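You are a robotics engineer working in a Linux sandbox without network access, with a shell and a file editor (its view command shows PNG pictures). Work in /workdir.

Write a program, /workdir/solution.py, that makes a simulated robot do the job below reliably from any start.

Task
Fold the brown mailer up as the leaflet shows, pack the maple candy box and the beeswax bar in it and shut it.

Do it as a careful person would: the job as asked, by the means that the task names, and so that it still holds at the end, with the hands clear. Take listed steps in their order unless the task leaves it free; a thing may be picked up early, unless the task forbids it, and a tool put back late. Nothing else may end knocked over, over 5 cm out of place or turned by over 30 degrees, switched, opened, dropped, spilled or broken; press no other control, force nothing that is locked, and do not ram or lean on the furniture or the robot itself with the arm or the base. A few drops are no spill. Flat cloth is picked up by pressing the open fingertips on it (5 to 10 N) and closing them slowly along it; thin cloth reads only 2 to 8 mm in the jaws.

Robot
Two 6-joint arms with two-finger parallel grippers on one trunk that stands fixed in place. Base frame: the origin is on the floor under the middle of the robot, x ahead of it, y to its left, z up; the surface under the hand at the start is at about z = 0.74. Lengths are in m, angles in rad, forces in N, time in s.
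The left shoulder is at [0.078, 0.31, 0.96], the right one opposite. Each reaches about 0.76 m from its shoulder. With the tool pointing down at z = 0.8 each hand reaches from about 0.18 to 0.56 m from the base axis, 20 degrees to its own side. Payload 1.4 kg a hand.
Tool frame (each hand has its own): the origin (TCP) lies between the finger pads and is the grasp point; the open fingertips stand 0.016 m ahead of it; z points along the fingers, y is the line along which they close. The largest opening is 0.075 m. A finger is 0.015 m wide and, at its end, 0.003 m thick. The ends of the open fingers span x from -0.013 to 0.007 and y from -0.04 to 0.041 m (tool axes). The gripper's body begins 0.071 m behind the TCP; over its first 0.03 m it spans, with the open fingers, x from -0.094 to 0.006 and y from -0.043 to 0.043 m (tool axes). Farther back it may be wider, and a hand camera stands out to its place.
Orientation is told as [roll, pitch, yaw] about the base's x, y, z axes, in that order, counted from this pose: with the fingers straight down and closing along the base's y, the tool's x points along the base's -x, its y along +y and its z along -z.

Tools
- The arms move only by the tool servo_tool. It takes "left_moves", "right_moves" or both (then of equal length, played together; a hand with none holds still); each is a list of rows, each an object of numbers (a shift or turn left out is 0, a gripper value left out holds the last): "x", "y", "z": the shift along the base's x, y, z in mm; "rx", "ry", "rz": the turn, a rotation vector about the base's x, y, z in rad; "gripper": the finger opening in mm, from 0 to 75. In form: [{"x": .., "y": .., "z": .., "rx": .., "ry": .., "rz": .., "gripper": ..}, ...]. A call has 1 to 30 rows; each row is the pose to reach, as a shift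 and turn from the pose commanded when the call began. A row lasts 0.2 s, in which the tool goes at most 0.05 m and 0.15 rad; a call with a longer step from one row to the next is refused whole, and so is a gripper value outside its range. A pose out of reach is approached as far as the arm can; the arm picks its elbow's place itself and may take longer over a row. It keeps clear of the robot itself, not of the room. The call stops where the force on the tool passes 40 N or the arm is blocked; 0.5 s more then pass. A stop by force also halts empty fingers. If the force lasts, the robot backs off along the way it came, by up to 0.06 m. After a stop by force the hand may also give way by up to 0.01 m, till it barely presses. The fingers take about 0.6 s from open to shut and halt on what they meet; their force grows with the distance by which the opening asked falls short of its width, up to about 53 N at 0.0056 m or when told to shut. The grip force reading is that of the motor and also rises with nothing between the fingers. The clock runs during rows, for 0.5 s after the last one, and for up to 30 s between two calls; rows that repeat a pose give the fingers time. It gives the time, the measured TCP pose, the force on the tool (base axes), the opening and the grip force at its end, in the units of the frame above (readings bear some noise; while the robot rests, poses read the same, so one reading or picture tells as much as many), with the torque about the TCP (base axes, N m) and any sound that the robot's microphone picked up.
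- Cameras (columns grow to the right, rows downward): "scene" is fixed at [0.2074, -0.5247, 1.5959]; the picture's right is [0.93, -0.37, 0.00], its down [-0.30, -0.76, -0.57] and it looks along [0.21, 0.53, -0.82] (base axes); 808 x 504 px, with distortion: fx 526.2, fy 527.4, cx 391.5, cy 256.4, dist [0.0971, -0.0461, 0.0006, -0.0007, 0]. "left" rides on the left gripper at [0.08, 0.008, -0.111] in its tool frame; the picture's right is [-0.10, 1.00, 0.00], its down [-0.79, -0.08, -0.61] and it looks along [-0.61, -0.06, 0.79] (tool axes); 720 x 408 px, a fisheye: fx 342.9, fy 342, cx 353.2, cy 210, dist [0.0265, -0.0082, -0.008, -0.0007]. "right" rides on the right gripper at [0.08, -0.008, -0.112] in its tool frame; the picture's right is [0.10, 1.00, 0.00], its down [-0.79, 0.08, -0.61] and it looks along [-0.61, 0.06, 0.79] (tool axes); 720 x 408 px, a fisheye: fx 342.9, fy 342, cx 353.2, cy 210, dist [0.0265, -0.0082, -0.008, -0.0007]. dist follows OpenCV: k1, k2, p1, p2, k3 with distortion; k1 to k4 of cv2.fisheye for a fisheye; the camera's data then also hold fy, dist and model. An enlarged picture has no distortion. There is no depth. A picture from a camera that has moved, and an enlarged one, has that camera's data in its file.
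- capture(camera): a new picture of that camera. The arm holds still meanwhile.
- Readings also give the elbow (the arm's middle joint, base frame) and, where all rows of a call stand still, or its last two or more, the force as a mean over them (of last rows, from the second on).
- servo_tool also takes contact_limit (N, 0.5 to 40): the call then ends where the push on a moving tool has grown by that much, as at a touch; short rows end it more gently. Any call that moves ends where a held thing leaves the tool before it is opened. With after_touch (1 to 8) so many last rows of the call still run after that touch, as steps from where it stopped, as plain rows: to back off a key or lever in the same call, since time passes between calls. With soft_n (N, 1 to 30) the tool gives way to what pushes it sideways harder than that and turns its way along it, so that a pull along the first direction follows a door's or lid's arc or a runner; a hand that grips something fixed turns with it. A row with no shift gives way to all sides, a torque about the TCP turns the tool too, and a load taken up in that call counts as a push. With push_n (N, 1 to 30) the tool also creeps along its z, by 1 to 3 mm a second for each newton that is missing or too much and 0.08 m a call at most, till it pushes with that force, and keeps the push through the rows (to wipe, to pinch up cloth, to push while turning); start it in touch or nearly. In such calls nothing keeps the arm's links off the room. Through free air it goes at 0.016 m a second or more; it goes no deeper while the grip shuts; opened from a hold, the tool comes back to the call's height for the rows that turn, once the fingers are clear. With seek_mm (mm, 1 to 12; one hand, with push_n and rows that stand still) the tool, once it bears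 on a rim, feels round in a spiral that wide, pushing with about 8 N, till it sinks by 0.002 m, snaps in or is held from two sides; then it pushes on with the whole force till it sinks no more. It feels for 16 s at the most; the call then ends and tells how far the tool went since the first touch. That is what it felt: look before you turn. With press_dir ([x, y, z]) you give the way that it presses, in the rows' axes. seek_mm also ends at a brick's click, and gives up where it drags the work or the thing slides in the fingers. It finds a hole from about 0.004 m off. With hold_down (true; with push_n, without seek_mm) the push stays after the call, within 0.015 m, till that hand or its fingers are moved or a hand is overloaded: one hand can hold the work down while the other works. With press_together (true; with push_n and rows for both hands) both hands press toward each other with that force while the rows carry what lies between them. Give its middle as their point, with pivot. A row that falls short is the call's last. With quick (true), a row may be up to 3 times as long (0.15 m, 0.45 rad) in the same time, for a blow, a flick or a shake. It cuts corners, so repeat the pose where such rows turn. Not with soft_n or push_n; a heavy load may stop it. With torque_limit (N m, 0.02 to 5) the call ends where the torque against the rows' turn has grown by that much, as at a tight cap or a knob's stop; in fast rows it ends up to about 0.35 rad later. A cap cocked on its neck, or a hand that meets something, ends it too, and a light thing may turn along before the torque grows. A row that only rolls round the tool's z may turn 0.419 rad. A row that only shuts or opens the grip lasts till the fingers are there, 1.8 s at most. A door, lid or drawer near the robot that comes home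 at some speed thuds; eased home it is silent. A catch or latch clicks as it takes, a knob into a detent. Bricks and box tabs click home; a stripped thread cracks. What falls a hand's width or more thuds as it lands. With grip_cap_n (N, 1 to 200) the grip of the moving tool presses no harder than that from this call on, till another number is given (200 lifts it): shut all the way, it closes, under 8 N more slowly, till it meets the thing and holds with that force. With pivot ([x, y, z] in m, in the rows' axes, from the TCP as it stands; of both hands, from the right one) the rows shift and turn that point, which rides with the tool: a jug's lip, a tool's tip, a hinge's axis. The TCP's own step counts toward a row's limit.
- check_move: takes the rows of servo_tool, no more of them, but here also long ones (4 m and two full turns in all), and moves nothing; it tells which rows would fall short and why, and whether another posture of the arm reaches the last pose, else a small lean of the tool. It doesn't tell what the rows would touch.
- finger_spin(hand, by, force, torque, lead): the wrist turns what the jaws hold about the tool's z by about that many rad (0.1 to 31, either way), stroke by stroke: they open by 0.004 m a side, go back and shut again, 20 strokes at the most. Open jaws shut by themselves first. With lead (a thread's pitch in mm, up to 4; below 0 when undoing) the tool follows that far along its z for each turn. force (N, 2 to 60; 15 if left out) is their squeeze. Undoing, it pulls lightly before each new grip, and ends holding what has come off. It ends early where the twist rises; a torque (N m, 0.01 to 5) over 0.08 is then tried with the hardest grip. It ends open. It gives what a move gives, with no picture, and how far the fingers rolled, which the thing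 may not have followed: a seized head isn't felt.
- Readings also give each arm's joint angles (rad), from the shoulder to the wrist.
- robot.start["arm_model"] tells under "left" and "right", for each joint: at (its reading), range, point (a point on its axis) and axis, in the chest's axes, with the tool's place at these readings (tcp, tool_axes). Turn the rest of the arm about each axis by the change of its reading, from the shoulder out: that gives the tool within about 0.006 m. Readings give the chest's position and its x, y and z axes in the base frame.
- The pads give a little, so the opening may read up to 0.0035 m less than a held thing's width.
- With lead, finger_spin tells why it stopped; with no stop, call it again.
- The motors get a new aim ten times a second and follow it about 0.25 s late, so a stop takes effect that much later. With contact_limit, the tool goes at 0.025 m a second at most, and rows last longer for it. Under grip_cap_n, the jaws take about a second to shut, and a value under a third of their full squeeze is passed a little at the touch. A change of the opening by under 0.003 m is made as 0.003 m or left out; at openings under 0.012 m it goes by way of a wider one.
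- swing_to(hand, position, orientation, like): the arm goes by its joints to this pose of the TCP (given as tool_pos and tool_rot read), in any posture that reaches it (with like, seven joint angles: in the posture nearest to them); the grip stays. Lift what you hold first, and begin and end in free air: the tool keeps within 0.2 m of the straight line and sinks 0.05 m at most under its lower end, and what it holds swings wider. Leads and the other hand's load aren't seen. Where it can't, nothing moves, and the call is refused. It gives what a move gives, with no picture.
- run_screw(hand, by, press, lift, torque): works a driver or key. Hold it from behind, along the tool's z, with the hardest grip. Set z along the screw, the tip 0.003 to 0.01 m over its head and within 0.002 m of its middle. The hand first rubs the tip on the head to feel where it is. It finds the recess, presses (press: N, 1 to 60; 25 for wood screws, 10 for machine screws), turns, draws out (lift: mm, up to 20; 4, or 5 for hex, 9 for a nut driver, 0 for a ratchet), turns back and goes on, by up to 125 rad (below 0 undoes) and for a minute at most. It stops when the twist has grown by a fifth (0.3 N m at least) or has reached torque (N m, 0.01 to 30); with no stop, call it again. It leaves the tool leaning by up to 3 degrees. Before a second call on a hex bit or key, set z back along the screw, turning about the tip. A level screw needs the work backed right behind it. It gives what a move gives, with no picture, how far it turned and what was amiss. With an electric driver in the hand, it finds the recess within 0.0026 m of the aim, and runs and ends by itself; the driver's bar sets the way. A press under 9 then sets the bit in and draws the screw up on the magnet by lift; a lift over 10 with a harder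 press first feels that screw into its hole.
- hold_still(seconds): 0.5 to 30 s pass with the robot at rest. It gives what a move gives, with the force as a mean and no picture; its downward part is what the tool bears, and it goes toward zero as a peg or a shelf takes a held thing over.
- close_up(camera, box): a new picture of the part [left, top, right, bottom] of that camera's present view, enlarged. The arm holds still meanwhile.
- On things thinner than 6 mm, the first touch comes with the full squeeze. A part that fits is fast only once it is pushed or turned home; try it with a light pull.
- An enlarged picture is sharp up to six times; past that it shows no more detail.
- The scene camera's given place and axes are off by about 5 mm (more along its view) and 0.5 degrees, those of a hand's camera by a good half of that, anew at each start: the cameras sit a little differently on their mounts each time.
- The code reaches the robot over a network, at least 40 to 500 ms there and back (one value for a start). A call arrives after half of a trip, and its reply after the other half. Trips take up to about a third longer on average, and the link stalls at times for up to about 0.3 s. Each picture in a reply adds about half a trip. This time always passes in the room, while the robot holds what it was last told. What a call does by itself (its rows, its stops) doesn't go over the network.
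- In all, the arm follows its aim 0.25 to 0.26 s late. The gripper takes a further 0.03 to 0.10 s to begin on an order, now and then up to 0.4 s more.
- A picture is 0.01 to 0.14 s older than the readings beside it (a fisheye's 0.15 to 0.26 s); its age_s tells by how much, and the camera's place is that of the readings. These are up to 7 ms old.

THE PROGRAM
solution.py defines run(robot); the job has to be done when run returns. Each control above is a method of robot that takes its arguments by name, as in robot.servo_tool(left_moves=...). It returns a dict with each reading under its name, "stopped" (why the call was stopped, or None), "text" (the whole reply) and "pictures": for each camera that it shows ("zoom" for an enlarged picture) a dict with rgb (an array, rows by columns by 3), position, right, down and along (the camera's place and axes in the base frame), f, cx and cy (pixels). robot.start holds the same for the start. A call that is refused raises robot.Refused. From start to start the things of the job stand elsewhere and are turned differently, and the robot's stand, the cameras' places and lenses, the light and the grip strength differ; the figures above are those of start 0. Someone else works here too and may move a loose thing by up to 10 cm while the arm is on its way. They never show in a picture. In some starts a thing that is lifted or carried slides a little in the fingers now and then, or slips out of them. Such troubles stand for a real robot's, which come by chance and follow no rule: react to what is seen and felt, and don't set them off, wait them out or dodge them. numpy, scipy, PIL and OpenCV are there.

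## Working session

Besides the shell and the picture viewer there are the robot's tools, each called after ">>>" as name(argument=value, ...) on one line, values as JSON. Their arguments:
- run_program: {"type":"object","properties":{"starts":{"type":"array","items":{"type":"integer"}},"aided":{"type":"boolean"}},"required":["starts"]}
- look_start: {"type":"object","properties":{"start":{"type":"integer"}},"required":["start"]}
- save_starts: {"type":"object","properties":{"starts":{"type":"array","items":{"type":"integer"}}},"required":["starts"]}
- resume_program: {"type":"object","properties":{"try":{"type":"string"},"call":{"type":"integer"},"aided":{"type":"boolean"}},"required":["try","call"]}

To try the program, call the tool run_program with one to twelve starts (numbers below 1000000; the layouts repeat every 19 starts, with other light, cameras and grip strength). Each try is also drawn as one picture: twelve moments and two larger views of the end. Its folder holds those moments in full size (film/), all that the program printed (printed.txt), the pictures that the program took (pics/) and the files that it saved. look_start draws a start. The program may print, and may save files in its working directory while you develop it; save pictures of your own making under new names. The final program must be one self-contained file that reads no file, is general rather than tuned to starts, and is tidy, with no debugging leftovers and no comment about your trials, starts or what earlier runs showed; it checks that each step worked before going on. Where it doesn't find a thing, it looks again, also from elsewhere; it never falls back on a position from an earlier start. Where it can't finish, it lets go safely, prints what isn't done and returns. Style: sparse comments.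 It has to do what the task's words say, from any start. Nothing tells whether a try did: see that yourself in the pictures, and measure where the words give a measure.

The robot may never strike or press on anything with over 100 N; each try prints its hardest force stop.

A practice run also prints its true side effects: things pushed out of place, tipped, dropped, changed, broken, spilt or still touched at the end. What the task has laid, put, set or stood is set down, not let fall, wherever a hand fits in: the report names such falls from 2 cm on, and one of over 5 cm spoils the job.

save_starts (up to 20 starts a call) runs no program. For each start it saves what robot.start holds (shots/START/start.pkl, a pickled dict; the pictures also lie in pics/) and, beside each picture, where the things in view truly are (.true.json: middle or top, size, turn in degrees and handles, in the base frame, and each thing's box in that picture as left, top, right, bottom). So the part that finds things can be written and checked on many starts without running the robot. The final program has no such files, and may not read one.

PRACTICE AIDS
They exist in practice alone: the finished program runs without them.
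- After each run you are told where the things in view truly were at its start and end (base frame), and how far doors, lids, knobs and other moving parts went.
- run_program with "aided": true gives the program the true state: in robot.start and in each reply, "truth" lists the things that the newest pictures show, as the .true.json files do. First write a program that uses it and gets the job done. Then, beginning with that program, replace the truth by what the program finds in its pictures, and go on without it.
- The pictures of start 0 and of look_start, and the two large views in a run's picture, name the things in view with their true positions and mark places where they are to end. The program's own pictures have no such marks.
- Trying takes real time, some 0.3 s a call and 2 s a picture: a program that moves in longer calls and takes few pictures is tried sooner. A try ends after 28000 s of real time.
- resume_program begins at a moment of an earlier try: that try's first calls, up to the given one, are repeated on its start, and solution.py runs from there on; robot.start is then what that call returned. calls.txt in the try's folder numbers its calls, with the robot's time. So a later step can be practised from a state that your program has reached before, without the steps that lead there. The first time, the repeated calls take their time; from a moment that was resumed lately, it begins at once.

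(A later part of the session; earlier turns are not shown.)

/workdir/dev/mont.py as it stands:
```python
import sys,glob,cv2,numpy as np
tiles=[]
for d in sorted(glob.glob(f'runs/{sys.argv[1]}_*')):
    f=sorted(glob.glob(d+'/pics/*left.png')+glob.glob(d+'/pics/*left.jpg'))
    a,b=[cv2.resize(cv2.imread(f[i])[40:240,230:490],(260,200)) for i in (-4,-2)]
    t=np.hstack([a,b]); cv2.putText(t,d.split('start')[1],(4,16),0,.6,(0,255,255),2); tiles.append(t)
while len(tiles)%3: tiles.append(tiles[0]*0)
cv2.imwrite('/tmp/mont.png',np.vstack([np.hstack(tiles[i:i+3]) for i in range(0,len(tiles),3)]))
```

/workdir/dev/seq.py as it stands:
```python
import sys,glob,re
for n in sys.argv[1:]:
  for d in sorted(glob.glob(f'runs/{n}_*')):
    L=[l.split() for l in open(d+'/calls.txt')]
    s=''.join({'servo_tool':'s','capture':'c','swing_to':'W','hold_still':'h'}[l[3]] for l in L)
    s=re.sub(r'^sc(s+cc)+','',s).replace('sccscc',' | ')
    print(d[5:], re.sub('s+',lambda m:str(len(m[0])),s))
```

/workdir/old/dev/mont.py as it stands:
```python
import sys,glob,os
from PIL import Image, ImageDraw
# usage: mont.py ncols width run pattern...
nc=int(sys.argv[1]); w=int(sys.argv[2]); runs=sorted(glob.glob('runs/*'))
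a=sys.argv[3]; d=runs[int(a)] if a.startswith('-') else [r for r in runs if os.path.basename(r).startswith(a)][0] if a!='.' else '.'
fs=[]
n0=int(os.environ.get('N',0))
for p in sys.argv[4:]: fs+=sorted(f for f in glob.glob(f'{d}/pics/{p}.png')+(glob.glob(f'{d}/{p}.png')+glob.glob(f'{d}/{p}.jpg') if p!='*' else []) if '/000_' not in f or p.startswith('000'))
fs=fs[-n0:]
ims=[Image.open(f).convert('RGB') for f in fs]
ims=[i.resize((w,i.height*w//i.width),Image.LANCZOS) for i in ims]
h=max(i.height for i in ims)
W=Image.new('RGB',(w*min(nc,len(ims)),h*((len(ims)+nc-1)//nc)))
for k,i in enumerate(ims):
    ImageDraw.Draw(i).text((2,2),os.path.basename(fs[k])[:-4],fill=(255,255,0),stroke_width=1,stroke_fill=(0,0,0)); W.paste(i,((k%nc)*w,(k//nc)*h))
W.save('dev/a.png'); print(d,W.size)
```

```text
truly, at the start (base frame, m): brown mailer middle [0.371, 0.027, 0.741], turned -89.0 degrees; maple candy box middle [0.602, 0.358, 0.749], turned 35.0 degrees; brown mailer inside top [0.375, 0.027, 0.743], turned -89.0 degrees; beeswax bar middle [0.559, -0.158, 0.748], turned 158.0 degrees; brown mailer left wall top middle [0.368, 0.181, 0.741], turned to 0.0 degrees (shut 90.0, open 0.0); brown mailer left outer wall middle [0.369, 0.147, 0.741], turned to -0.0 degrees (shut 90.0, open 0.0); brown mailer left inner wall middle [0.367, 0.216, 0.741], turned to 0.0 degrees (shut 90.0, open 0.0); brown mailer left front ear middle [0.285, 0.133, 0.741], turned to -0.0 degrees (shut 90.0, open 0.0); brown mailer left back ear middle [0.453, 0.137, 0.741], turned to 0.0 degrees (shut 90.0, open 0.0); brown mailer front wall middle [0.286, 0.025, 0.741], turned to 0.0 degrees (shut 90.0, open 0.0); brown mailer back wall middle [0.457, 0.028, 0.741], turned to -0.0 degrees (shut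 90.0, open 0.0); brown mailer left lid wing middle [0.539, 0.13, 0.741], turned to 0.0 degrees (shut 90.0, open 0.0); brown mailer lid middle [0.541, 0.03, 0.741], turned to -0.0 degrees (shut 90.0, open 0.0); brown mailer right front ear middle [0.289, -0.084, 0.741], turned to -0.0 degrees (shut 90.0, open 0.0); end wall middle [0.415, -0.78, 0.798], turned -90.0 degrees; brown mailer right outer wall middle [0.374, -0.093, 0.741], turned to -0.0 degrees (shut 90.0, open 0.0)
truly, at the end (base frame, m): brown mailer left wall top middle [0.374, 0.094, 0.804], turned to 93.5 degrees (shut 90.0, open 0.0); brown mailer right wall top middle [0.373, -0.077, 0.804], turned to 93.0 degrees (shut 90.0, open 0.0); brown mailer left outer wall middle [0.374, 0.097, 0.773], turned to 89.6 degrees (shut 90.0, open 0.0); brown mailer right outer wall middle [0.373, -0.08, 0.773], turned to 89.6 degrees (shut 90.0, open 0.0); brown mailer left lid wing middle [0.375, 0.084, 0.779], turned to 92.1 degrees (shut 90.0, open 0.0); brown mailer right lid wing middle [0.374, -0.068, 0.779], turned to 91.5 degrees (shut 90.0, open 0.0); brown mailer left inner wall middle [0.374, 0.09, 0.773], turned to 85.9 degrees (shut 90.0, open 0.0); brown mailer right inner wall middle [0.373, -0.073, 0.773], turned to 86.4 degrees (shut 90.0, open 0.0); brown mailer lid middle [0.374, 0.008, 0.802], turned to 91.4 degrees (shut 90.0, open 0.0); brown mailer back wall middle [0.427, 0.008, 0.773], turned to 91.1 degrees (shut 90.0, open 0.0); brown mailer front wall middle [0.319, 0.008, 0.773], turned to 89.3 degrees (shut 90.0, open 0.0); leaflet middle [0.777, -0.068, 0.873], turned -93.0 degrees
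truly, parts that move: brown mailer left wall top turns from 90 (shut) to 0 (open) degrees: 0 at the start, -0.3 to 98.3 on the way, 93.5 at the end; brown mailer left outer wall turns from 90 (shut) to 0 (open) degrees: -0 at the start, -1.5 to 90.4 on the way, 89.6 at the end; brown mailer left inner wall turns from 90 (shut) to 0 (open) degrees: 0 at the start, 0 to 110.1 on the way, 85.9 at the end; brown mailer left front ear turns from 90 (shut) to 0 (open) degrees: -0 at the start, -29.8 to 156.5 on the way, 89.6 at the end; brown mailer left back ear turns from 90 (shut) to 0 (open) degrees: 0 at the start, -33.8 to 154.1 on the way, 89.5 at the end; brown mailer front wall turns from 90 (shut) to 0 (open) degrees: 0 at the start, 0 to 147.5 on the way, 89.3 at the end; brown mailer back wall turns from 90 (shut) to 0 (open) degrees: -0 at the start, -0 to 107.8 on the way, 91.1 at the end; brown mailer left lid wing turns from 90 (shut) to 0 (open) degrees: 0 at the start, 0 to 155.5 on the way, 92.1 at the end

start 131: the program ran to its end; ended at 1141 s after 439 calls; force stops 0; side effects: none; picture: runs/122_start131/film.png
truly, at the start (base frame, m): brown mailer middle [0.255, 0.002, 0.741], turned -113.0 degrees; maple candy box middle [0.313, 0.281, 0.749], turned 131.0 degrees; brown mailer inside top [0.259, 0.001, 0.743], turned -113.0 degrees; beeswax bar middle [0.41, -0.349, 0.748], turned -18.0 degrees; brown mailer right lid wing middle [0.373, -0.155, 0.741], turned to 0.0 degrees (shut 90.0, open 0.0); brown mailer right back ear middle [0.291, -0.13, 0.741], turned to 0.0 degrees (shut 90.0, open 0.0); brown mailer lid middle [0.411, -0.063, 0.741], turned to -0.0 degrees (shut 90.0, open 0.0); brown mailer back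 wall middle [0.334, -0.031, 0.741], turned to -0.0 degrees (shut 90.0, open 0.0); brown mailer tuck flap middle [0.485, -0.094, 0.741], turned to -0.0 degrees (shut 90.0, open 0.0); brown mailer right outer wall middle [0.209, -0.108, 0.741], turned to -0.0 degrees (shut 90.0, open 0.0); brown mailer right wall top middle [0.195, -0.141, 0.741], turned to 0.0 degrees (shut 90.0, open 0.0); brown mailer left outer wall middle [0.301, 0.113, 0.741], turned to -0.0 degrees (shut 90.0, open 0.0); brown mailer left front ear middle [0.219, 0.135, 0.741], turned to -0.0 degrees (shut 90.0, open 0.0); brown mailer right inner wall middle [0.182, -0.172, 0.741], turned to 0.0 degrees (shut 90.0, open 0.0); brown mailer left wall top middle [0.315, 0.145, 0.741], turned to 0.0 degrees (shut 90.0, open 0.0); brown mailer front wall middle [0.176, 0.035, 0.741], turned to 0.0 degrees (shut 90.0, open 0.0)
truly, at the end (base frame, m): brown mailer right wall top middle [0.38, -0.082, 0.804], turned to 93.6 degrees (shut 90.0, open 0.0); brown mailer left wall top middle [0.383, 0.088, 0.804], turned to 93.7 degrees (shut 90.0, open 0.0); brown mailer right outer wall middle [0.38, -0.085, 0.773], turned to 89.6 degrees (shut 90.0, open 0.0); brown mailer left outer wall middle [0.383, 0.092, 0.773], turned to 89.6 degrees (shut 90.0, open 0.0); brown mailer right lid wing middle [0.381, -0.074, 0.779], turned to 90.4 degrees (shut 90.0, open 0.0); brown mailer right inner wall middle [0.38, -0.078, 0.773], turned to 85.7 degrees (shut 90.0, open 0.0); brown mailer left lid wing middle [0.384, 0.08, 0.779], turned to 91.0 degrees (shut 90.0, open 0.0); brown mailer left inner wall middle [0.383, 0.085, 0.773], turned to 85.6 degrees (shut 90.0, open 0.0); brown mailer lid middle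 [0.382, 0.003, 0.802], turned to 91.4 degrees (shut 90.0, open 0.0); brown mailer back wall middle [0.435, 0.002, 0.773], turned to 91.1 degrees (shut 90.0, open 0.0); brown mailer front wall middle [0.327, 0.004, 0.773], turned to 89.3 degrees (shut 90.0, open 0.0); leaflet middle [0.687, -0.059, 0.873], turned -91.0 degrees
truly, parts that move: brown mailer right lid wing turns from 90 (shut) to 0 (open) degrees: 0 at the start, -25.2 to 152.4 on the way, 90.4 at the end; brown mailer right back ear turns from 90 (shut) to 0 (open) degrees: 0 at the start, -27 to 149.1 on the way, 89.5 at the end; brown mailer lid turns from 90 (shut) to 0 (open) degrees: -0 at the start, -58 to 91.4 on the way, 91.4 at the end; brown mailer back wall turns from 90 (shut) to 0 (open) degrees: -0 at the start, -0 to 108.9 on the way, 91.1 at the end; brown mailer tuck flap turns from 90 (shut) to 0 (open) degrees: -0 at the start, -0 to 127.2 on the way, 88.2 at the end; brown mailer right outer wall turns from 90 (shut) to 0 (open) degrees: -0 at the start, -0 to 90.4 on the way, 89.6 at the end; brown mailer right wall top turns from 90 (shut) to 0 (open) degrees: 0 at the start, -0.4 to 95 on the way, 93.6 at the end; brown mailer left outer wall turns from 90 (shut) to 0 (open) degrees: -0 at the start, -1.4 to 90.6 on the way, 89.6 at the end

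start 132: the program ran to its end; ended at 1092 s after 424 calls; force stops 0; side effects: none; picture: runs/122_start132/film.png
truly, at the start (base frame, m): brown mailer middle [0.243, -0.047, 0.741], turned -120.0 degrees; maple candy box middle [0.542, 0.247, 0.749], turned -99.0 degrees; brown mailer inside top [0.247, -0.049, 0.743], turned -120.0 degrees; beeswax bar middle [0.473, -0.316, 0.748], turned -106.0 degrees; brown mailer left wall top middle [0.32, 0.088, 0.741], turned to 0.0 degrees (shut 90.0, open 0.0); brown mailer left inner wall middle [0.337, 0.117, 0.741], turned to 0.0 degrees (shut 90.0, open 0.0); brown mailer lid middle [0.391, -0.131, 0.741], turned to -0.0 degrees (shut 90.0, open 0.0); brown mailer left outer wall middle [0.303, 0.057, 0.741], turned to -0.0 degrees (shut 90.0, open 0.0); brown mailer right lid wing middle [0.341, -0.218, 0.741], turned to 0.0 degrees (shut 90.0, open 0.0); brown mailer back wall middle [0.318, -0.089, 0.741], turned to -0.0 degrees (shut 90.0, open 0.0); brown mailer left front ear middle [0.224, 0.089, 0.741], turned to -0.0 degrees (shut 90.0, open 0.0); brown mailer right back ear middle [0.263, -0.183, 0.741], turned to 0.0 degrees (shut 90.0, open 0.0); brown mailer tuck flap middle [0.46, -0.17, 0.741], turned to -0.0 degrees (shut 90.0, open 0.0); brown mailer left back ear middle [0.37, 0.006, 0.741], turned to 0.0 degrees (shut 90.0, open 0.0); brown mailer left lid wing middle [0.44, -0.044, 0.741], turned to 0.0 degrees (shut 90.0, open 0.0); brown mailer right outer wall middle [0.184, -0.151, 0.741], turned to -0.0 degrees (shut 90.0, open 0.0)
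truly, at the end (base frame, m): brown mailer left wall top middle [0.378, 0.071, 0.804], turned to 93.7 degrees (shut 90.0, open 0.0); brown mailer right wall top middle [0.378, -0.1, 0.804], turned to 93.6 degrees (shut 90.0, open 0.0); brown mailer left outer wall middle [0.378, 0.074, 0.773], turned to 89.6 degrees (shut 90.0, open 0.0); brown mailer right outer wall middle [0.378, -0.103, 0.773], turned to 89.6 degrees (shut 90.0, open 0.0); brown mailer left lid wing middle [0.379, 0.062, 0.779], turned to 92.2 degrees (shut 90.0, open 0.0); brown mailer left inner wall middle [0.378, 0.067, 0.773], turned to 85.6 degrees (shut 90.0, open 0.0); brown mailer right lid wing middle [0.379, -0.09, 0.779], turned to 92.6 degrees (shut 90.0, open 0.0); brown mailer right inner wall middle [0.378, -0.096, 0.773], turned to 85.7 degrees (shut 90.0, open 0.0); brown mailer lid middle [0.378, -0.014, 0.802], turned to 91.3 degrees (shut 90.0, open 0.0); brown mailer back wall middle [0.431, -0.014, 0.773], turned to 91.1 degrees (shut 90.0, open 0.0); brown mailer front wall middle [0.324, -0.014, 0.773], turned to 89.3 degrees (shut 90.0, open 0.0); leaflet middle [0.692, -0.053, 0.873], turned -93.0 degrees
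truly, parts that move: brown mailer left wall top turns from 90 (shut) to 0 (open) degrees: 0 at the start, -0.3 to 94.9 on the way, 93.7 at the end; brown mailer left inner wall turns from 90 (shut) to 0 (open) degrees: 0 at the start, 0 to 109.9 on the way, 85.6 at the end; brown mailer lid turns from 90 (shut) to 0 (open) degrees: -0 at the start, -58.8 to 91.4 on the way, 91.3 at the end; brown mailer left outer wall turns from 90 (shut) to 0 (open) degrees: -0 at the start, -1.3 to 90.5 on the way, 89.6 at the end; brown mailer right lid wing turns from 90 (shut) to 0 (open) degrees: 0 at the start, -25.1 to 156 on the way, 92.6 at the end; brown mailer back wall turns from 90 (shut) to 0 (open) degrees: -0 at the start, -0 to 109.3 on the way, 91.1 at the end; brown mailer left front ear turns from 90 (shut) to 0 (open) degrees: -0 at the start, -70.7 to 158.9 on the way, 89.5 at the end; brown mailer right back ear turns from 90 (shut) to 0 (open) degrees: 0 at the start, -27.2 to 150.6 on the way, 89.5 at the end

start 133: the program ran to its end; ended at 1027 s after 374 calls; force stops 0; side effects: none; picture: runs/122_start133/film.png
truly, at the start (base frame, m): brown mailer middle [0.299, -0.036, 0.741], turned -99.0 degrees; maple candy box middle [0.567, 0.174, 0.749], turned 167.0 degrees; brown mailer inside top [0.303, -0.036, 0.743], turned -99.0 degrees; beeswax bar middle [0.351, -0.324, 0.748], turned -42.0 degrees; brown mailer right back ear middle [0.366, -0.156, 0.741], turned to 0.0 degrees (shut 90.0, open 0.0); brown mailer right inner wall middle [0.271, -0.223, 0.741], turned to 0.0 degrees (shut 90.0, open 0.0); brown mailer right wall top middle [0.276, -0.189, 0.741], turned to 0.0 degrees (shut 90.0, open 0.0);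 brown mailer right outer wall middle [0.281, -0.154, 0.741], turned to -0.0 degrees (shut 90.0, open 0.0); brown mailer right lid wing middle [0.452, -0.16, 0.741], turned to 0.0 degrees (shut 90.0, open 0.0); brown mailer back wall middle [0.384, -0.049, 0.741], turned to -0.0 degrees (shut 90.0, open 0.0); brown mailer right front ear middle [0.2, -0.131, 0.741], turned to -0.0 degrees (shut 90.0, open 0.0); brown mailer lid middle [0.467, -0.061, 0.741], turned to -0.0 degrees (shut 90.0, open 0.0); brown mailer tuck flap middle [0.546, -0.073, 0.741], turned to -0.0 degrees (shut 90.0, open 0.0); brown mailer front wall middle [0.215, -0.023, 0.741], turned to 0.0 degrees (shut 90.0, open 0.0); brown mailer left back ear middle [0.399, 0.059, 0.741], turned to 0.0 degrees (shut 90.0, open 0.0); brown mailer left lid wing middle [0.482, 0.038, 0.741], turned to 0.0 degrees (shut 90.0, open 0.0)
truly, at the end (base frame, m): brown mailer left wall top middle [0.383, 0.075, 0.804], turned to 92.9 degrees (shut 90.0, open 0.0); brown mailer right wall top middle [0.388, -0.095, 0.804], turned to 93.7 degrees (shut 90.0, open 0.0); brown mailer left outer wall middle [0.383, 0.079, 0.773], turned to 89.6 degrees (shut 90.0, open 0.0); brown mailer right outer wall middle [0.388, -0.098, 0.773], turned to 89.6 degrees (shut 90.0, open 0.0); brown mailer left lid wing middle [0.384, 0.067, 0.779], turned to 91.6 degrees (shut 90.0, open 0.0); brown mailer left inner wall middle [0.383, 0.072, 0.773], turned to 86.4 degrees (shut 90.0, open 0.0); brown mailer right lid wing middle [0.389, -0.086, 0.779], turned to 91.9 degrees (shut 90.0, open 0.0); brown mailer right inner wall middle [0.388, -0.091, 0.773], turned to 85.6 degrees (shut 90.0, open 0.0); brown mailer lid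 middle [0.386, -0.01, 0.802], turned to 91.3 degrees (shut 90.0, open 0.0); brown mailer back wall middle [0.439, -0.008, 0.773], turned to 91.1 degrees (shut 90.0, open 0.0); brown mailer tuck flap middle [0.334, -0.011, 0.772], turned to 88.3 degrees (shut 90.0, open 0.0); brown mailer front wall middle [0.331, -0.011, 0.773], turned to 89.3 degrees (shut 90.0, open 0.0); leaflet middle [0.757, 0.045, 0.873], turned -92.0 degrees
truly, parts that move: brown mailer right back ear turns from 90 (shut) to 0 (open) degrees: 0 at the start, -17.7 to 149.5 on the way, 89.5 at the end; brown mailer right inner wall turns from 90 (shut) to 0 (open) degrees: 0 at the start, -0.1 to 108.1 on the way, 85.6 at the end; brown mailer right wall top turns from 90 (shut) to 0 (open) degrees: 0 at the start, -0.3 to 97.5 on the way, 93.7 at the end; brown mailer right outer wall turns from 90 (shut) to 0 (open) degrees: -0 at the start, -0 to 90.4 on the way, 89.6 at the end; brown mailer right lid wing turns from 90 (shut) to 0 (open) degrees: 0 at the start, -25.1 to 154.9 on the way, 91.9 at the end; brown mailer back wall turns from 90 (shut) to 0 (open) degrees: -0 at the start, -0 to 107.2 on the way, 91.1 at the end; brown mailer right front ear turns from 90 (shut) to 0 (open) degrees: -0 at the start, -16.7 to 157.2 on the way, 89.5 at the end; brown mailer lid turns from 90 (shut) to 0 (open) degrees: -0 at the start, -55.8 to 91.4 on the way, 91.3 at the end

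start 134: the program ran to its end; ended at 1049 s after 378 calls; force stops 0; side effects: none; picture: runs/122_start134/film.png
truly, at the start (base frame, m): brown mailer middle [0.337, -0.004, 0.741], turned -107.0 degrees; maple candy box middle [0.325, 0.377, 0.749], turned -147.0 degrees; brown mailer inside top [0.341, -0.005, 0.743], turned -107.0 degrees; beeswax bar middle [0.572, -0.384, 0.748], turned -78.0 degrees; brown mailer right back ear middle [0.387, -0.132, 0.741], turned to 0.0 degrees (shut 90.0, open 0.0); brown mailer right wall top middle [0.293, -0.152, 0.741], turned to 0.0 degrees (shut 90.0, open 0.0); brown mailer right outer wall middle [0.303, -0.119, 0.741], turned to -0.0 degrees (shut 90.0, open 0.0); brown mailer right inner wall middle [0.284, -0.185, 0.741], turned to 0.0 degrees (shut 90.0, open 0.0); brown mailer right lid wing middle [0.472, -0.148, 0.741], turned to 0.0 degrees (shut 90.0, open 0.0); brown mailer back wall middle [0.42, -0.028, 0.741], turned to -0.0 degrees (shut 90.0, open 0.0); brown mailer left front ear middle [0.288, 0.124, 0.741], turned to -0.0 degrees (shut 90.0, open 0.0); brown mailer right front ear middle [0.226, -0.084, 0.741], turned to -0.0 degrees (shut 90.0, open 0.0); brown mailer left outer wall middle [0.372, 0.111, 0.741], turned to -0.0 degrees (shut 90.0, open 0.0); brown mailer left wall top middle [0.382, 0.145, 0.741], turned to 0.0 degrees (shut 90.0, open 0.0); brown mailer left inner wall middle [0.391, 0.178, 0.741], turned to 0.0 degrees (shut 90.0, open 0.0); brown mailer lid middle [0.5, -0.052, 0.741], turned to -0.0 degrees (shut 90.0, open 0.0)
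truly, at the end (base frame, m): brown mailer left wall top middle [0.388, 0.091, 0.804], turned to 93.7 degrees (shut 90.0, open 0.0); brown mailer right wall top middle [0.387, -0.08, 0.804], turned to 93.7 degrees (shut 90.0, open 0.0); brown mailer left outer wall middle [0.388, 0.094, 0.773], turned to 89.6 degrees (shut 90.0, open 0.0); brown mailer right outer wall middle [0.386, -0.083, 0.773], turned to 89.6 degrees (shut 90.0, open 0.0); brown mailer right lid wing middle [0.388, -0.071, 0.779], turned to 90.4 degrees (shut 90.0, open 0.0); brown mailer left lid wing middle [0.389, 0.081, 0.779], turned to 92.7 degrees (shut 90.0, open 0.0); brown mailer left inner wall middle [0.388, 0.087, 0.773], turned to 85.7 degrees (shut 90.0, open 0.0); brown mailer right inner wall middle [0.387, -0.076, 0.773], turned to 85.6 degrees (shut 90.0, open 0.0); brown mailer lid middle [0.387, 0.006, 0.802], turned to 91.2 degrees (shut 90.0, open 0.0); brown mailer back wall middle [0.44, 0.005, 0.773], turned to 91.2 degrees (shut 90.0, open 0.0); brown mailer front wall middle [0.333, 0.006, 0.773], turned to 89.2 degrees (shut 90.0, open 0.0); leaflet middle [0.734, -0.002, 0.873], turned -84.0 degrees
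truly, parts that move: brown mailer right back ear turns from 90 (shut) to 0 (open) degrees: 0 at the start, -25 to 152.7 on the way, 89.5 at the end; brown mailer right wall top turns from 90 (shut) to 0 (open) degrees: 0 at the start, -0.3 to 99.1 on the way, 93.7 at the end; brown mailer right outer wall turns from 90 (shut) to 0 (open) degrees: -0 at the start, -0 to 90.4 on the way, 89.6 at the end; brown mailer right inner wall turns from 90 (shut) to 0 (open) degrees: 0 at the start, 0 to 106.6 on the way, 85.6 at the end; brown mailer right lid wing turns from 90 (shut) to 0 (open) degrees: 0 at the start, -24.9 to 152.5 on the way, 90.4 at the end; brown mailer back wall turns from 90 (shut) to 0 (open) degrees: -0 at the start, -0 to 110.9 on the way, 91.2 at the end; brown mailer left front ear turns from 90 (shut) to 0 (open) degrees: -0 at the start, -7.6 to 159.6 on the way, 89.5 at the end; brown mailer right front ear turns from 90 (shut) to 0 (open) degrees: -0 at the start, -7.6 to 154.7 on the way, 89.5 at the end

start 135: the program ran to its end; ended at 1232 s after 440 calls; force stops 0; side effects: none; picture: runs/122_start135/film.png
truly, at the start (base frame, m): brown mailer middle [0.301, -0.056, 0.741], turned -66.0 degrees; maple candy box middle [0.441, 0.218, 0.749], turned 11.0 degrees; brown mailer inside top [0.304, -0.054, 0.743], turned -66.0 degrees; beeswax bar middle [0.406, -0.349, 0.748], turned 169.0 degrees; brown mailer right wall top middle [0.363, -0.198, 0.741], turned to 0.0 degrees (shut 90.0, open 0.0); brown mailer right inner wall middle [0.377, -0.229, 0.741], turned to 0.0 degrees (shut 90.0, open 0.0); brown mailer right front ear middle [0.268, -0.189, 0.741], turned to -0.0 degrees (shut 90.0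, open 0.0); brown mailer right outer wall middle [0.349, -0.166, 0.741], turned to -0.0 degrees (shut 90.0, open 0.0); brown mailer right back ear middle [0.422, -0.122, 0.741], turned to 0.0 degrees (shut 90.0, open 0.0); brown mailer front wall middle [0.223, -0.09, 0.741], turned to 0.0 degrees (shut 90.0, open 0.0); brown mailer back wall middle [0.379, -0.021, 0.741], turned to -0.0 degrees (shut 90.0, open 0.0); brown mailer right lid wing middle [0.496, -0.079, 0.741], turned to 0.0 degrees (shut 90.0, open 0.0); brown mailer left inner wall middle [0.225, 0.117, 0.741], turned to 0.0 degrees (shut 90.0, open 0.0); brown mailer left front ear middle [0.18, 0.01, 0.741], turned to -0.0 degrees (shut 90.0, open 0.0); brown mailer lid middle [0.456, 0.012, 0.741], turned to -0.0 degrees (shut 90.0, open 0.0); brown mailer left outer wall middle [0.252, 0.054, 0.741], turned to -0.0 degrees (shut 90.0, open 0.0)
truly, at the end (base frame, m): brown mailer right wall top middle [0.374, -0.092, 0.804], turned to 93.5 degrees (shut 90.0, open 0.0); brown mailer left wall top middle [0.376, 0.079, 0.804], turned to 92.9 degrees (shut 90.0, open 0.0); brown mailer right outer wall middle [0.374, -0.095, 0.773], turned to 89.6 degrees (shut 90.0, open 0.0); brown mailer left outer wall middle [0.376, 0.082, 0.773], turned to 89.6 degrees (shut 90.0, open 0.0); brown mailer right lid wing middle [0.376, -0.083, 0.779], turned to 90.6 degrees (shut 90.0, open 0.0); brown mailer right inner wall middle [0.374, -0.088, 0.773], turned to 85.9 degrees (shut 90.0, open 0.0); brown mailer left inner wall middle [0.376, 0.075, 0.773], turned to 86.4 degrees (shut 90.0, open 0.0); brown mailer lid middle [0.375, -0.007, 0.802], turned to 91.3 degrees (shut 90.0, open 0.0); brown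 mailer back wall middle [0.428, -0.007, 0.773], turned to 91.1 degrees (shut 90.0, open 0.0); brown mailer tuck flap middle [0.324, -0.006, 0.772], turned to 88.2 degrees (shut 90.0, open 0.0); brown mailer front wall middle [0.321, -0.006, 0.773], turned to 89.3 degrees (shut 90.0, open 0.0); leaflet middle [0.699, -0.174, 0.873], turned -89.0 degrees
truly, parts that move: brown mailer right wall top turns from 90 (shut) to 0 (open) degrees: 0 at the start, -0.2 to 98.8 on the way, 93.5 at the end; brown mailer right inner wall turns from 90 (shut) to 0 (open) degrees: 0 at the start, 0 to 107.6 on the way, 85.9 at the end; brown mailer right front ear turns from 90 (shut) to 0 (open) degrees: -0 at the start, -10.3 to 154.3 on the way, 89.5 at the end; brown mailer right outer wall turns from 90 (shut) to 0 (open) degrees: -0 at the start, -0 to 90.4 on the way, 89.6 at the end; brown mailer right back ear turns from 90 (shut) to 0 (open) degrees: 0 at the start, -27 to 151.3 on the way, 89.5 at the end; brown mailer front wall turns from 90 (shut) to 0 (open) degrees: 0 at the start, 0 to 139.9 on the way, 89.3 at the end; brown mailer back wall turns from 90 (shut) to 0 (open) degrees: -0 at the start, -0 to 108.4 on the way, 91.1 at the end; brown mailer right lid wing turns from 90 (shut) to 0 (open) degrees: 0 at the start, -24.8 to 152.7 on the way, 90.6 at the end
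```

```bash
cd /workdir; cmp solution.py old/final_121.py && echo same; wc -c runs/122_*/printed.txt | tail -13; python3 dev/seq.py 122 | cut -c1-330; python3 dev/mont.py 122
```

```text
same
0 runs/122_start124/printed.txt
0 runs/122_start125/printed.txt
0 runs/122_start126/printed.txt
0 runs/122_start127/printed.txt
0 runs/122_start128/printed.txt
0 runs/122_start129/printed.txt
0 runs/122_start130/printed.txt
0 runs/122_start131/printed.txt
0 runs/122_start132/printed.txt
0 runs/122_start133/printed.txt
0 runs/122_start134/printed.txt
0 runs/122_start135/printed.txt
0 total
122_start124 1c8c10 | 2 | 7 | 11h2 | 2 | 2 | 9 | 6h3 | 5 | 4h3h2 | 4h3h2 | 6h2 | 1WW15 | 1WW15 | 3c9 | 3c9 | 3h1 | 4h3 | 4h3 | 5h3 | 13h3 | 
122_start125 1c8c9 | 7 | 12h2 | 2 | 2 | 9 | 6h3 | 4h3h2 | 4h3h2 | 6h2 | 1WW15 | 5 | 1WW15 | 3c9 | 3c1c9 | 3h1 | 4h3 | 4h3 | 5h3 | 13h3 | 
122_start126 1c8c9 | 7 | 11h2 | 2 | 2 | 2 | 9 | 6h3 | 5 | 4h3h2 | 4h3h2 | 6h2 | 1WW15 | 1WW15 | 3c9 | 3c9 | 3h1 | 4h3 | 4h3 | 5h3 | 13h3 | 
122_start127 1c8c8WW | 1c1c9 | 7 | 10h2 | 2 | 2 | 9 | 6h3 | 5 | 4h3h2 | 4h3h2 | 6h2 | 1WW15 | 1WW15 | 3c9 | 3c9 | 3h1 | 4h3 | 4h3 | 5h3 | 13h3 | 
122_start128 1c8c10 | 2 | 7 | 11h2 | 2 | 2 | 9 | 6h3 | 5 | 4h3h2 | 4h3h2 | 6h2 | 1WW15 | 1WW15 | 3c9 | 3c9 | 3h1 | 4h3 | 4h3 | 5h3 | 13h3 | 
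122_start129 1c8c10 | 7 | 11h2 | 2 | 2 | 9 | 6h3 | 5 | 4h3h2 | 4h3h2 | 6h2 | 1WW15 | 1WW15 | 3c9 | 3c9 | 3h1 | 4h3 | 4h3 | 5h3 | 13h3 | 
122_start130 1c8c9 | 7 | 12h2 | 2 | 2 | 9 | 6h3 | 5 | 4h3h2 | 4h3h2 | 6h2 | 1WW15 | 1WW15 | 3c9 | 3c9 | 3h1 | 4h3 | 4h3 | 5h3 | 13h3 | 
122_start131 1c7WW | 1c1c8c | 1c9 | 7 | 11h2 | 2 | 2 | 9 | 6h3 | 5 | 4h3h2 | 4h3h2 | 6h2 | 1WW15 | 1WW15 | 3c6WW |  | 1c10c9 | 3c9 | 3h1 | 4h3 | 4h3 | 5h3 | 13h3 | 
122_start132 1c8c9 | 2 | 7 | 11h2 | 2 | 2 | 2 | 9 | 6h3 | 5 | 4h3h2 | 4h3h2 | 6h2 | 1WW15 | 1WW23 | 1WW15 | 3c9 | 3c9 | 3h1 | 4h3 | 4h3 | 5h3 | 13h3 | 
122_start133 1c8c9 | 7 | 9h2 | 2 | 2 | 9 | 6h3 | 5 | 4h3h2 | 4h3h2 | 6h2 | 1WW15 | 1WW15 | 3c9 | 3c9 | 3h1 | 4h3 | 4h3 | 5h3 | 13h3 | 
122_start134 1c8c9 | 7 | 10h2 | 2 | 2 | 9 | 6h3 | 5 | 4h3h2 | 4h3h2 | 6h2 | 1WW15 | 1WW15 | 3c9 | 3c9 | 3h1 | 4h3 | 4h3 | 5h3 | 13h3 | 
122_start135 1c8c9 | 7 | 11h2 | 2 | 2 | 2 | 9 | 6h3 | 5 | 4h3h2 | 4h3h2 | 6h2 | 1WW15 | 1WW15 | 3c9 | 3c8WW |  | 1c4c1cc1c10c9 | 5 | 3h1 | 4h3 | 4h3 | 5h3 | 13h3 | 
```

View /tmp/mont.png

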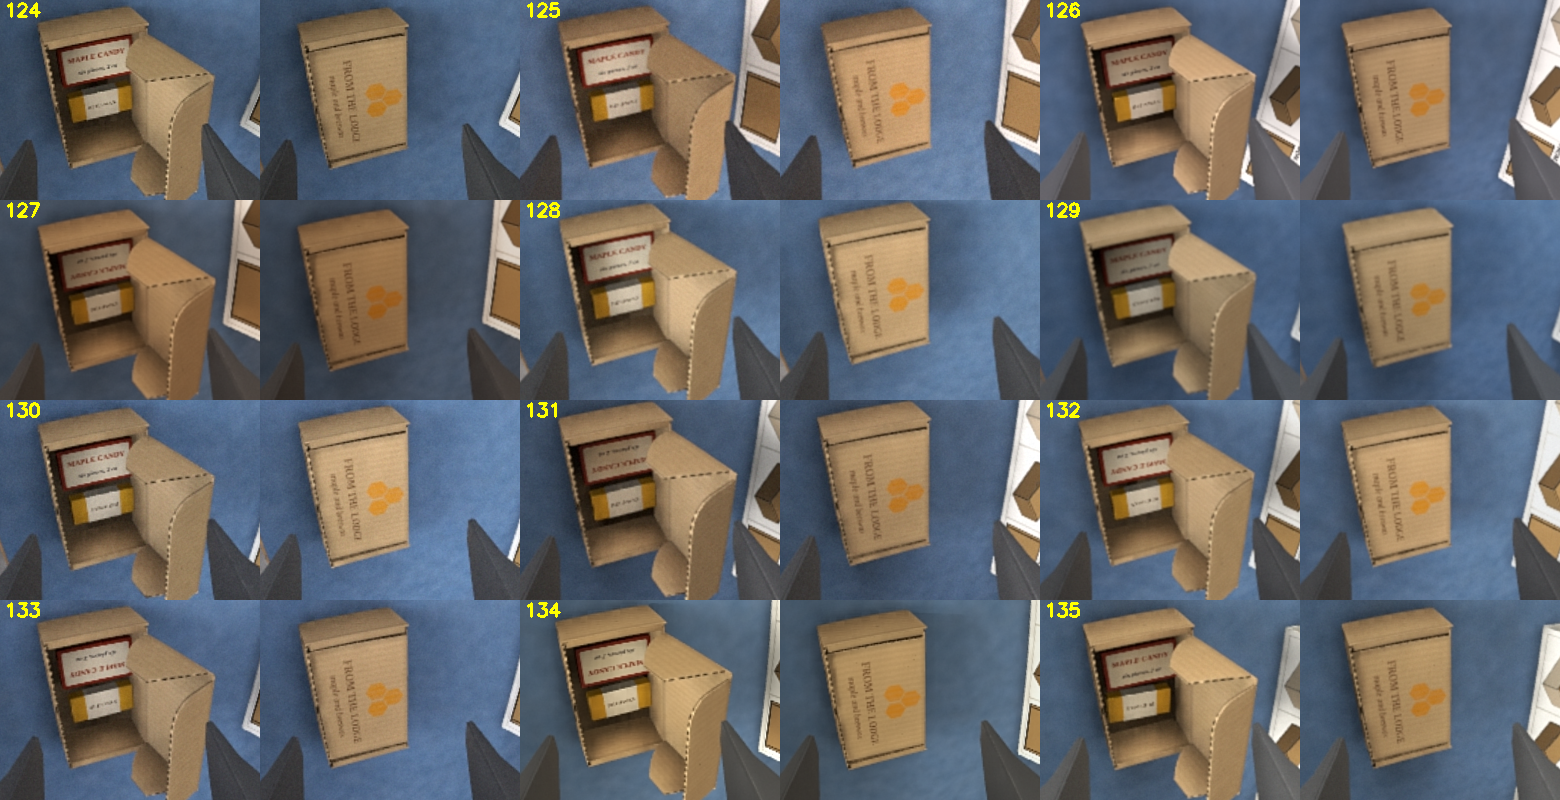

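```bash
cd /workdir && python3 - <<'E'
import glob,cv2,numpy as np,re
def calls(d): return [l.split() for l in open(d+'/calls.txt')]
def pics(d):
    f=sorted(p for p in glob.glob(d+'/pics/*.png'))
    c=[int(l[0]) for l in calls(d) if l[3]=='capture']
    return dict(zip(c,f[-len(c):]))
rows=[]
for d in ('runs/122_start132','runs/122_start135','runs/122_start131','runs/122_start127','runs/121_start123'):
    W=[int(l[0]) for l in calls(d) if l[3]=='swing_to'][1::2]; P=pics(d); print(d,W)
    if '132' in d: ns=[n for w in W for n in [k for k in P if k>w][2:4]]
    elif '135' in d: ns=[k for k in P if k>W[-1]]; ns=[ns[i] for i in (0,1,3,8,9,12)]
    elif '131' in d: ns=[k for k in P if k>W[0]][4:6]+[[k for k in P if k>W[-1]][i] for i in (0,1,8,9)]
    elif '127' in d: ns=[k for k in P if k>W[0]][4:6]
    else: ns=[k for k in P if k>W[0]][4:5]+[[k for k in P if k>W[-1]][i] for i in (0,1,8)]
    for n in ns:
        im=cv2.resize(cv2.imread(P[n]),(480,272)); cv2.putText(im,f'{d[-3:]} call {n} {P[n].split("_")[-1][:-4]}',(60,18),0,.6,(0,255,255),2); rows.append(im)
cv2.imwrite('/tmp/retries.png',np.vstack([np.hstack(rows[i:i+4]) for i in range(0,24,4)]))
E
```

```text
runs/122_start132 [232, 256, 288]
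runs/122_start135 [224, 248, 302]
runs/122_start131 [61, 246, 270, 303]
runs/122_start127 [71, 238, 262]
runs/121_start123 [67, 241, 265, 299]
```

View /tmp/retries.png

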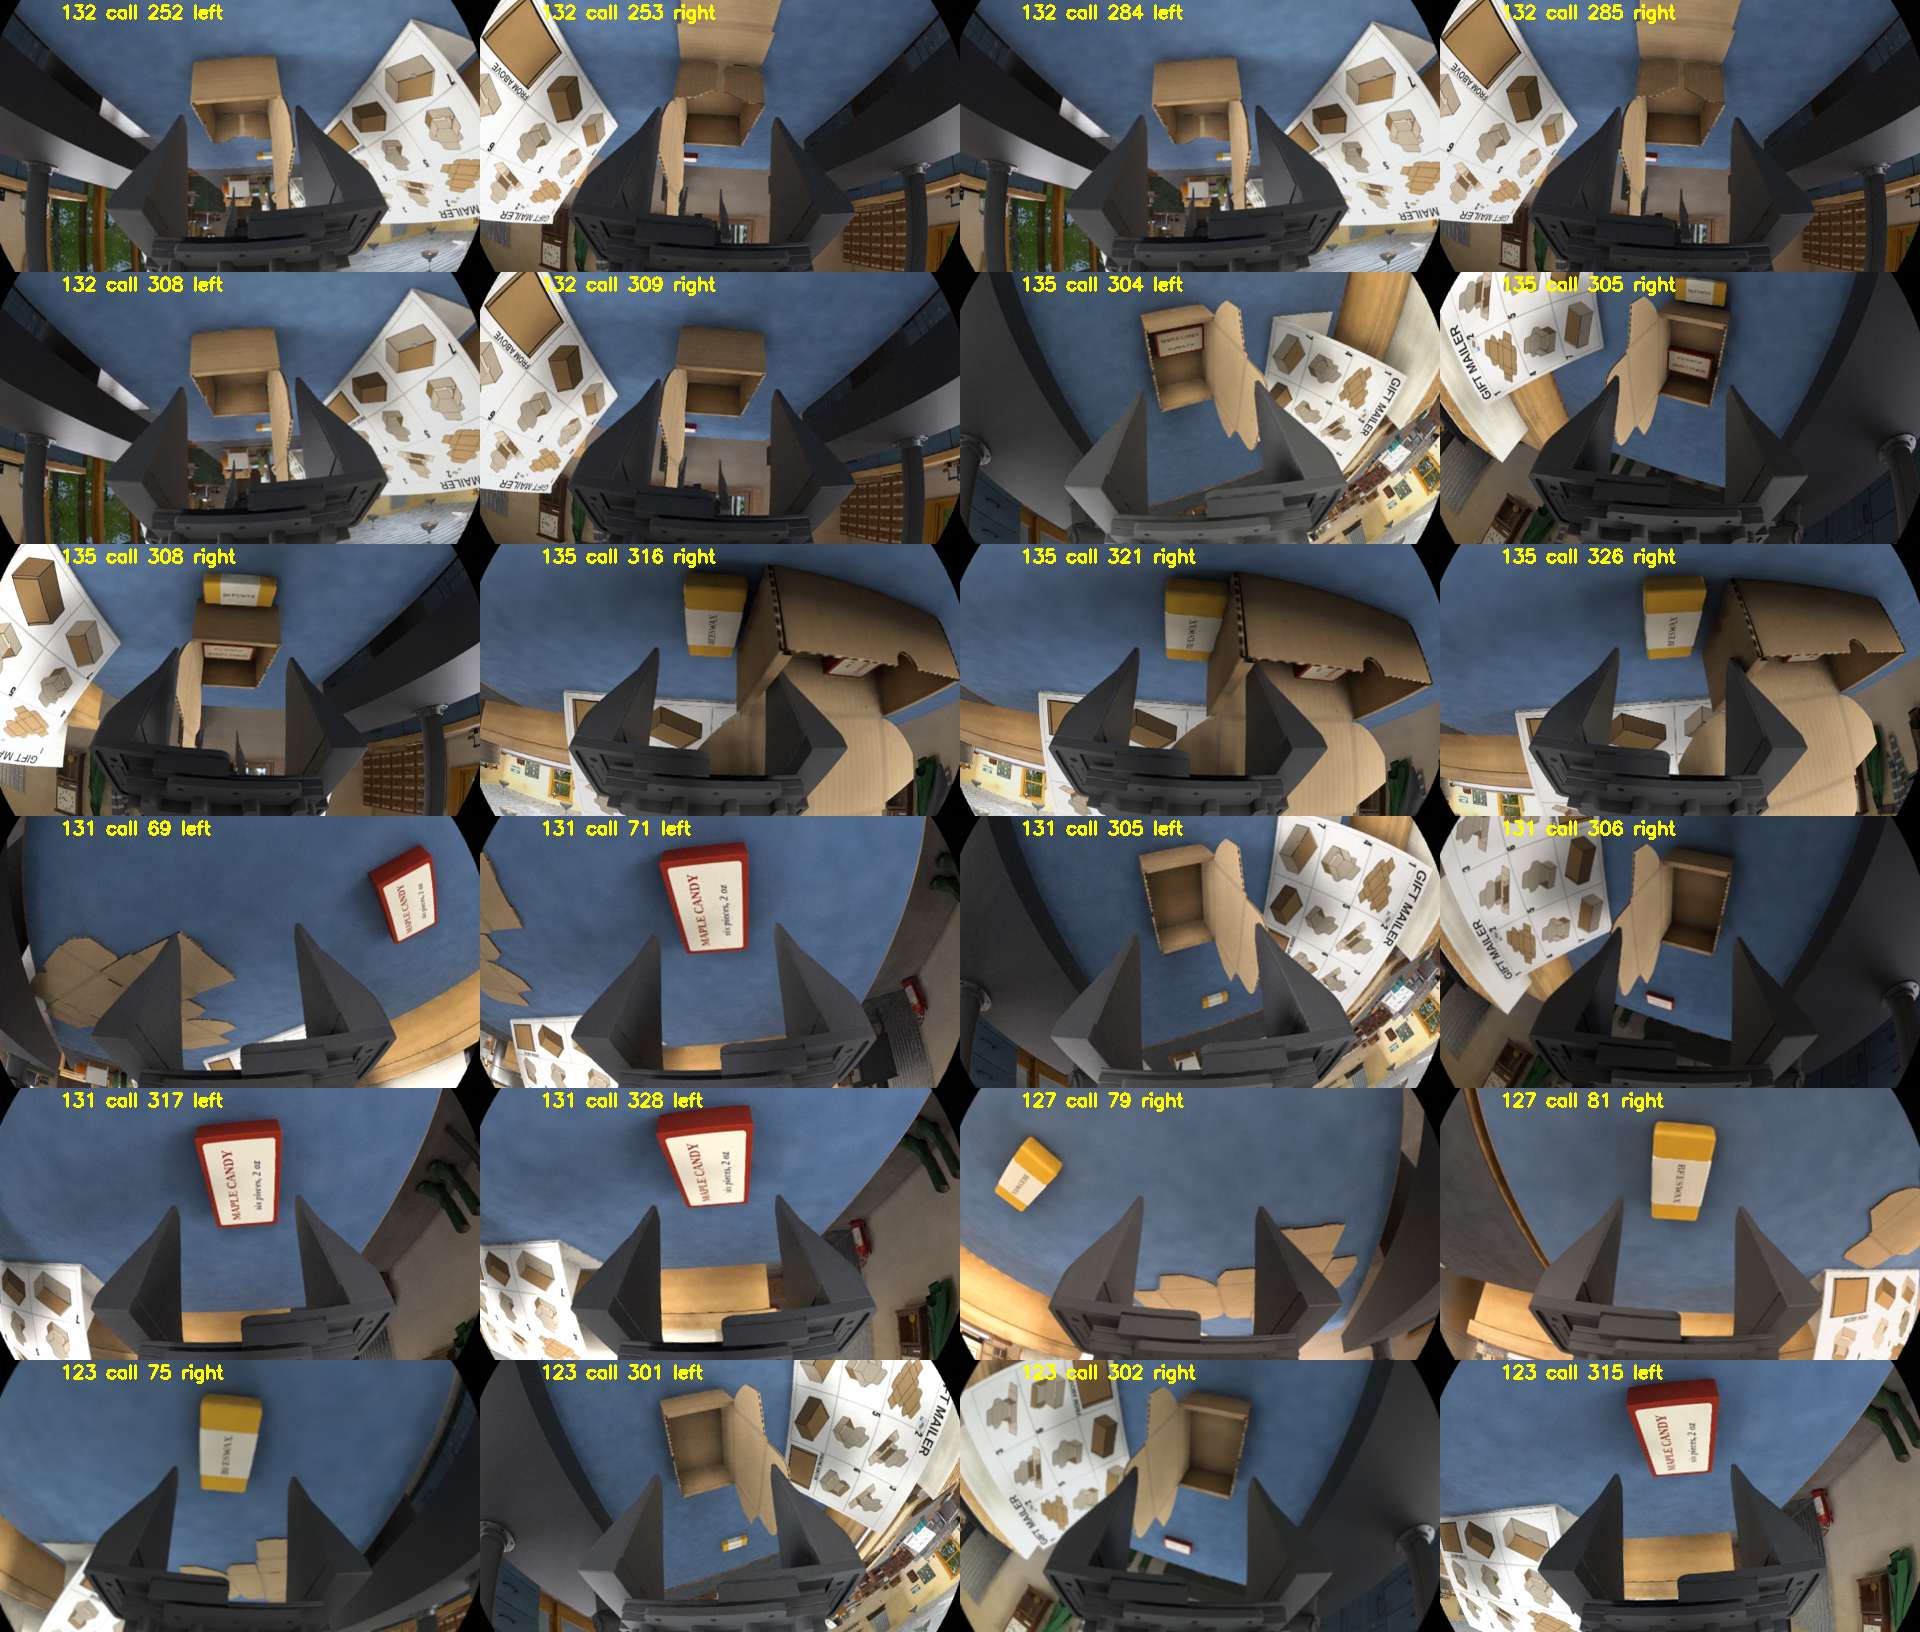

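```bash
cd /workdir && cmp solution.py old/final_121.py && echo "identical to the tested file"; python3 -m py_compile solution.py && echo compiles; grep -nE "print\(|open\(|imwrite|imread|pickle|truth|FAULT|dev_|say\(|#D" solution.py; echo ---; grep -nE "^\s*#|  # " solution.py | cut -c1-130; grep -nE "^(import|from) " solution.py; tail -14 solution.py
```

```text
identical to the tested file
compiles
1587:        print(f'Gave up: {trouble}. Not done:', ', '.join(step[0] for step in steps))
---
79:# ---------------------------------------------------------------- the arms' geometry
142:# ---------------------------------------------------------------- the mailer's geometry
288:# ---------------------------------------------------------------- moving the arms
486:# ---------------------------------------------------------------- seeing
645:# ---------------------------------------------------------------- measuring the folded mailer
748:# ---------------------------------------------------------------- knowing the table and getting about
1006:# ---------------------------------------------------------------- the job
1008:# Lid angle, tuck flap angle, force down and force backward, and play between the fingers.
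6:import contextlib
7:import functools
8:import itertools
9:import re
11:import cv2
12:import numpy as np
13:from scipy.ndimage import map_coordinates
14:from scipy.optimize import least_squares
15:from scipy.spatial.transform import Rotation
        if self.far:
            self.look()


def run(robot):
    job = Job(robot)
    steps = job.steps()
    try:
        while steps:
            retry(*steps[0][1:], 6, job.recover)
            del steps[0]
    except Trouble as trouble:
        job.let_go()
        print(f'Gave up: {trouble}. Not done:', ', '.join(step[0] for step in steps))
```

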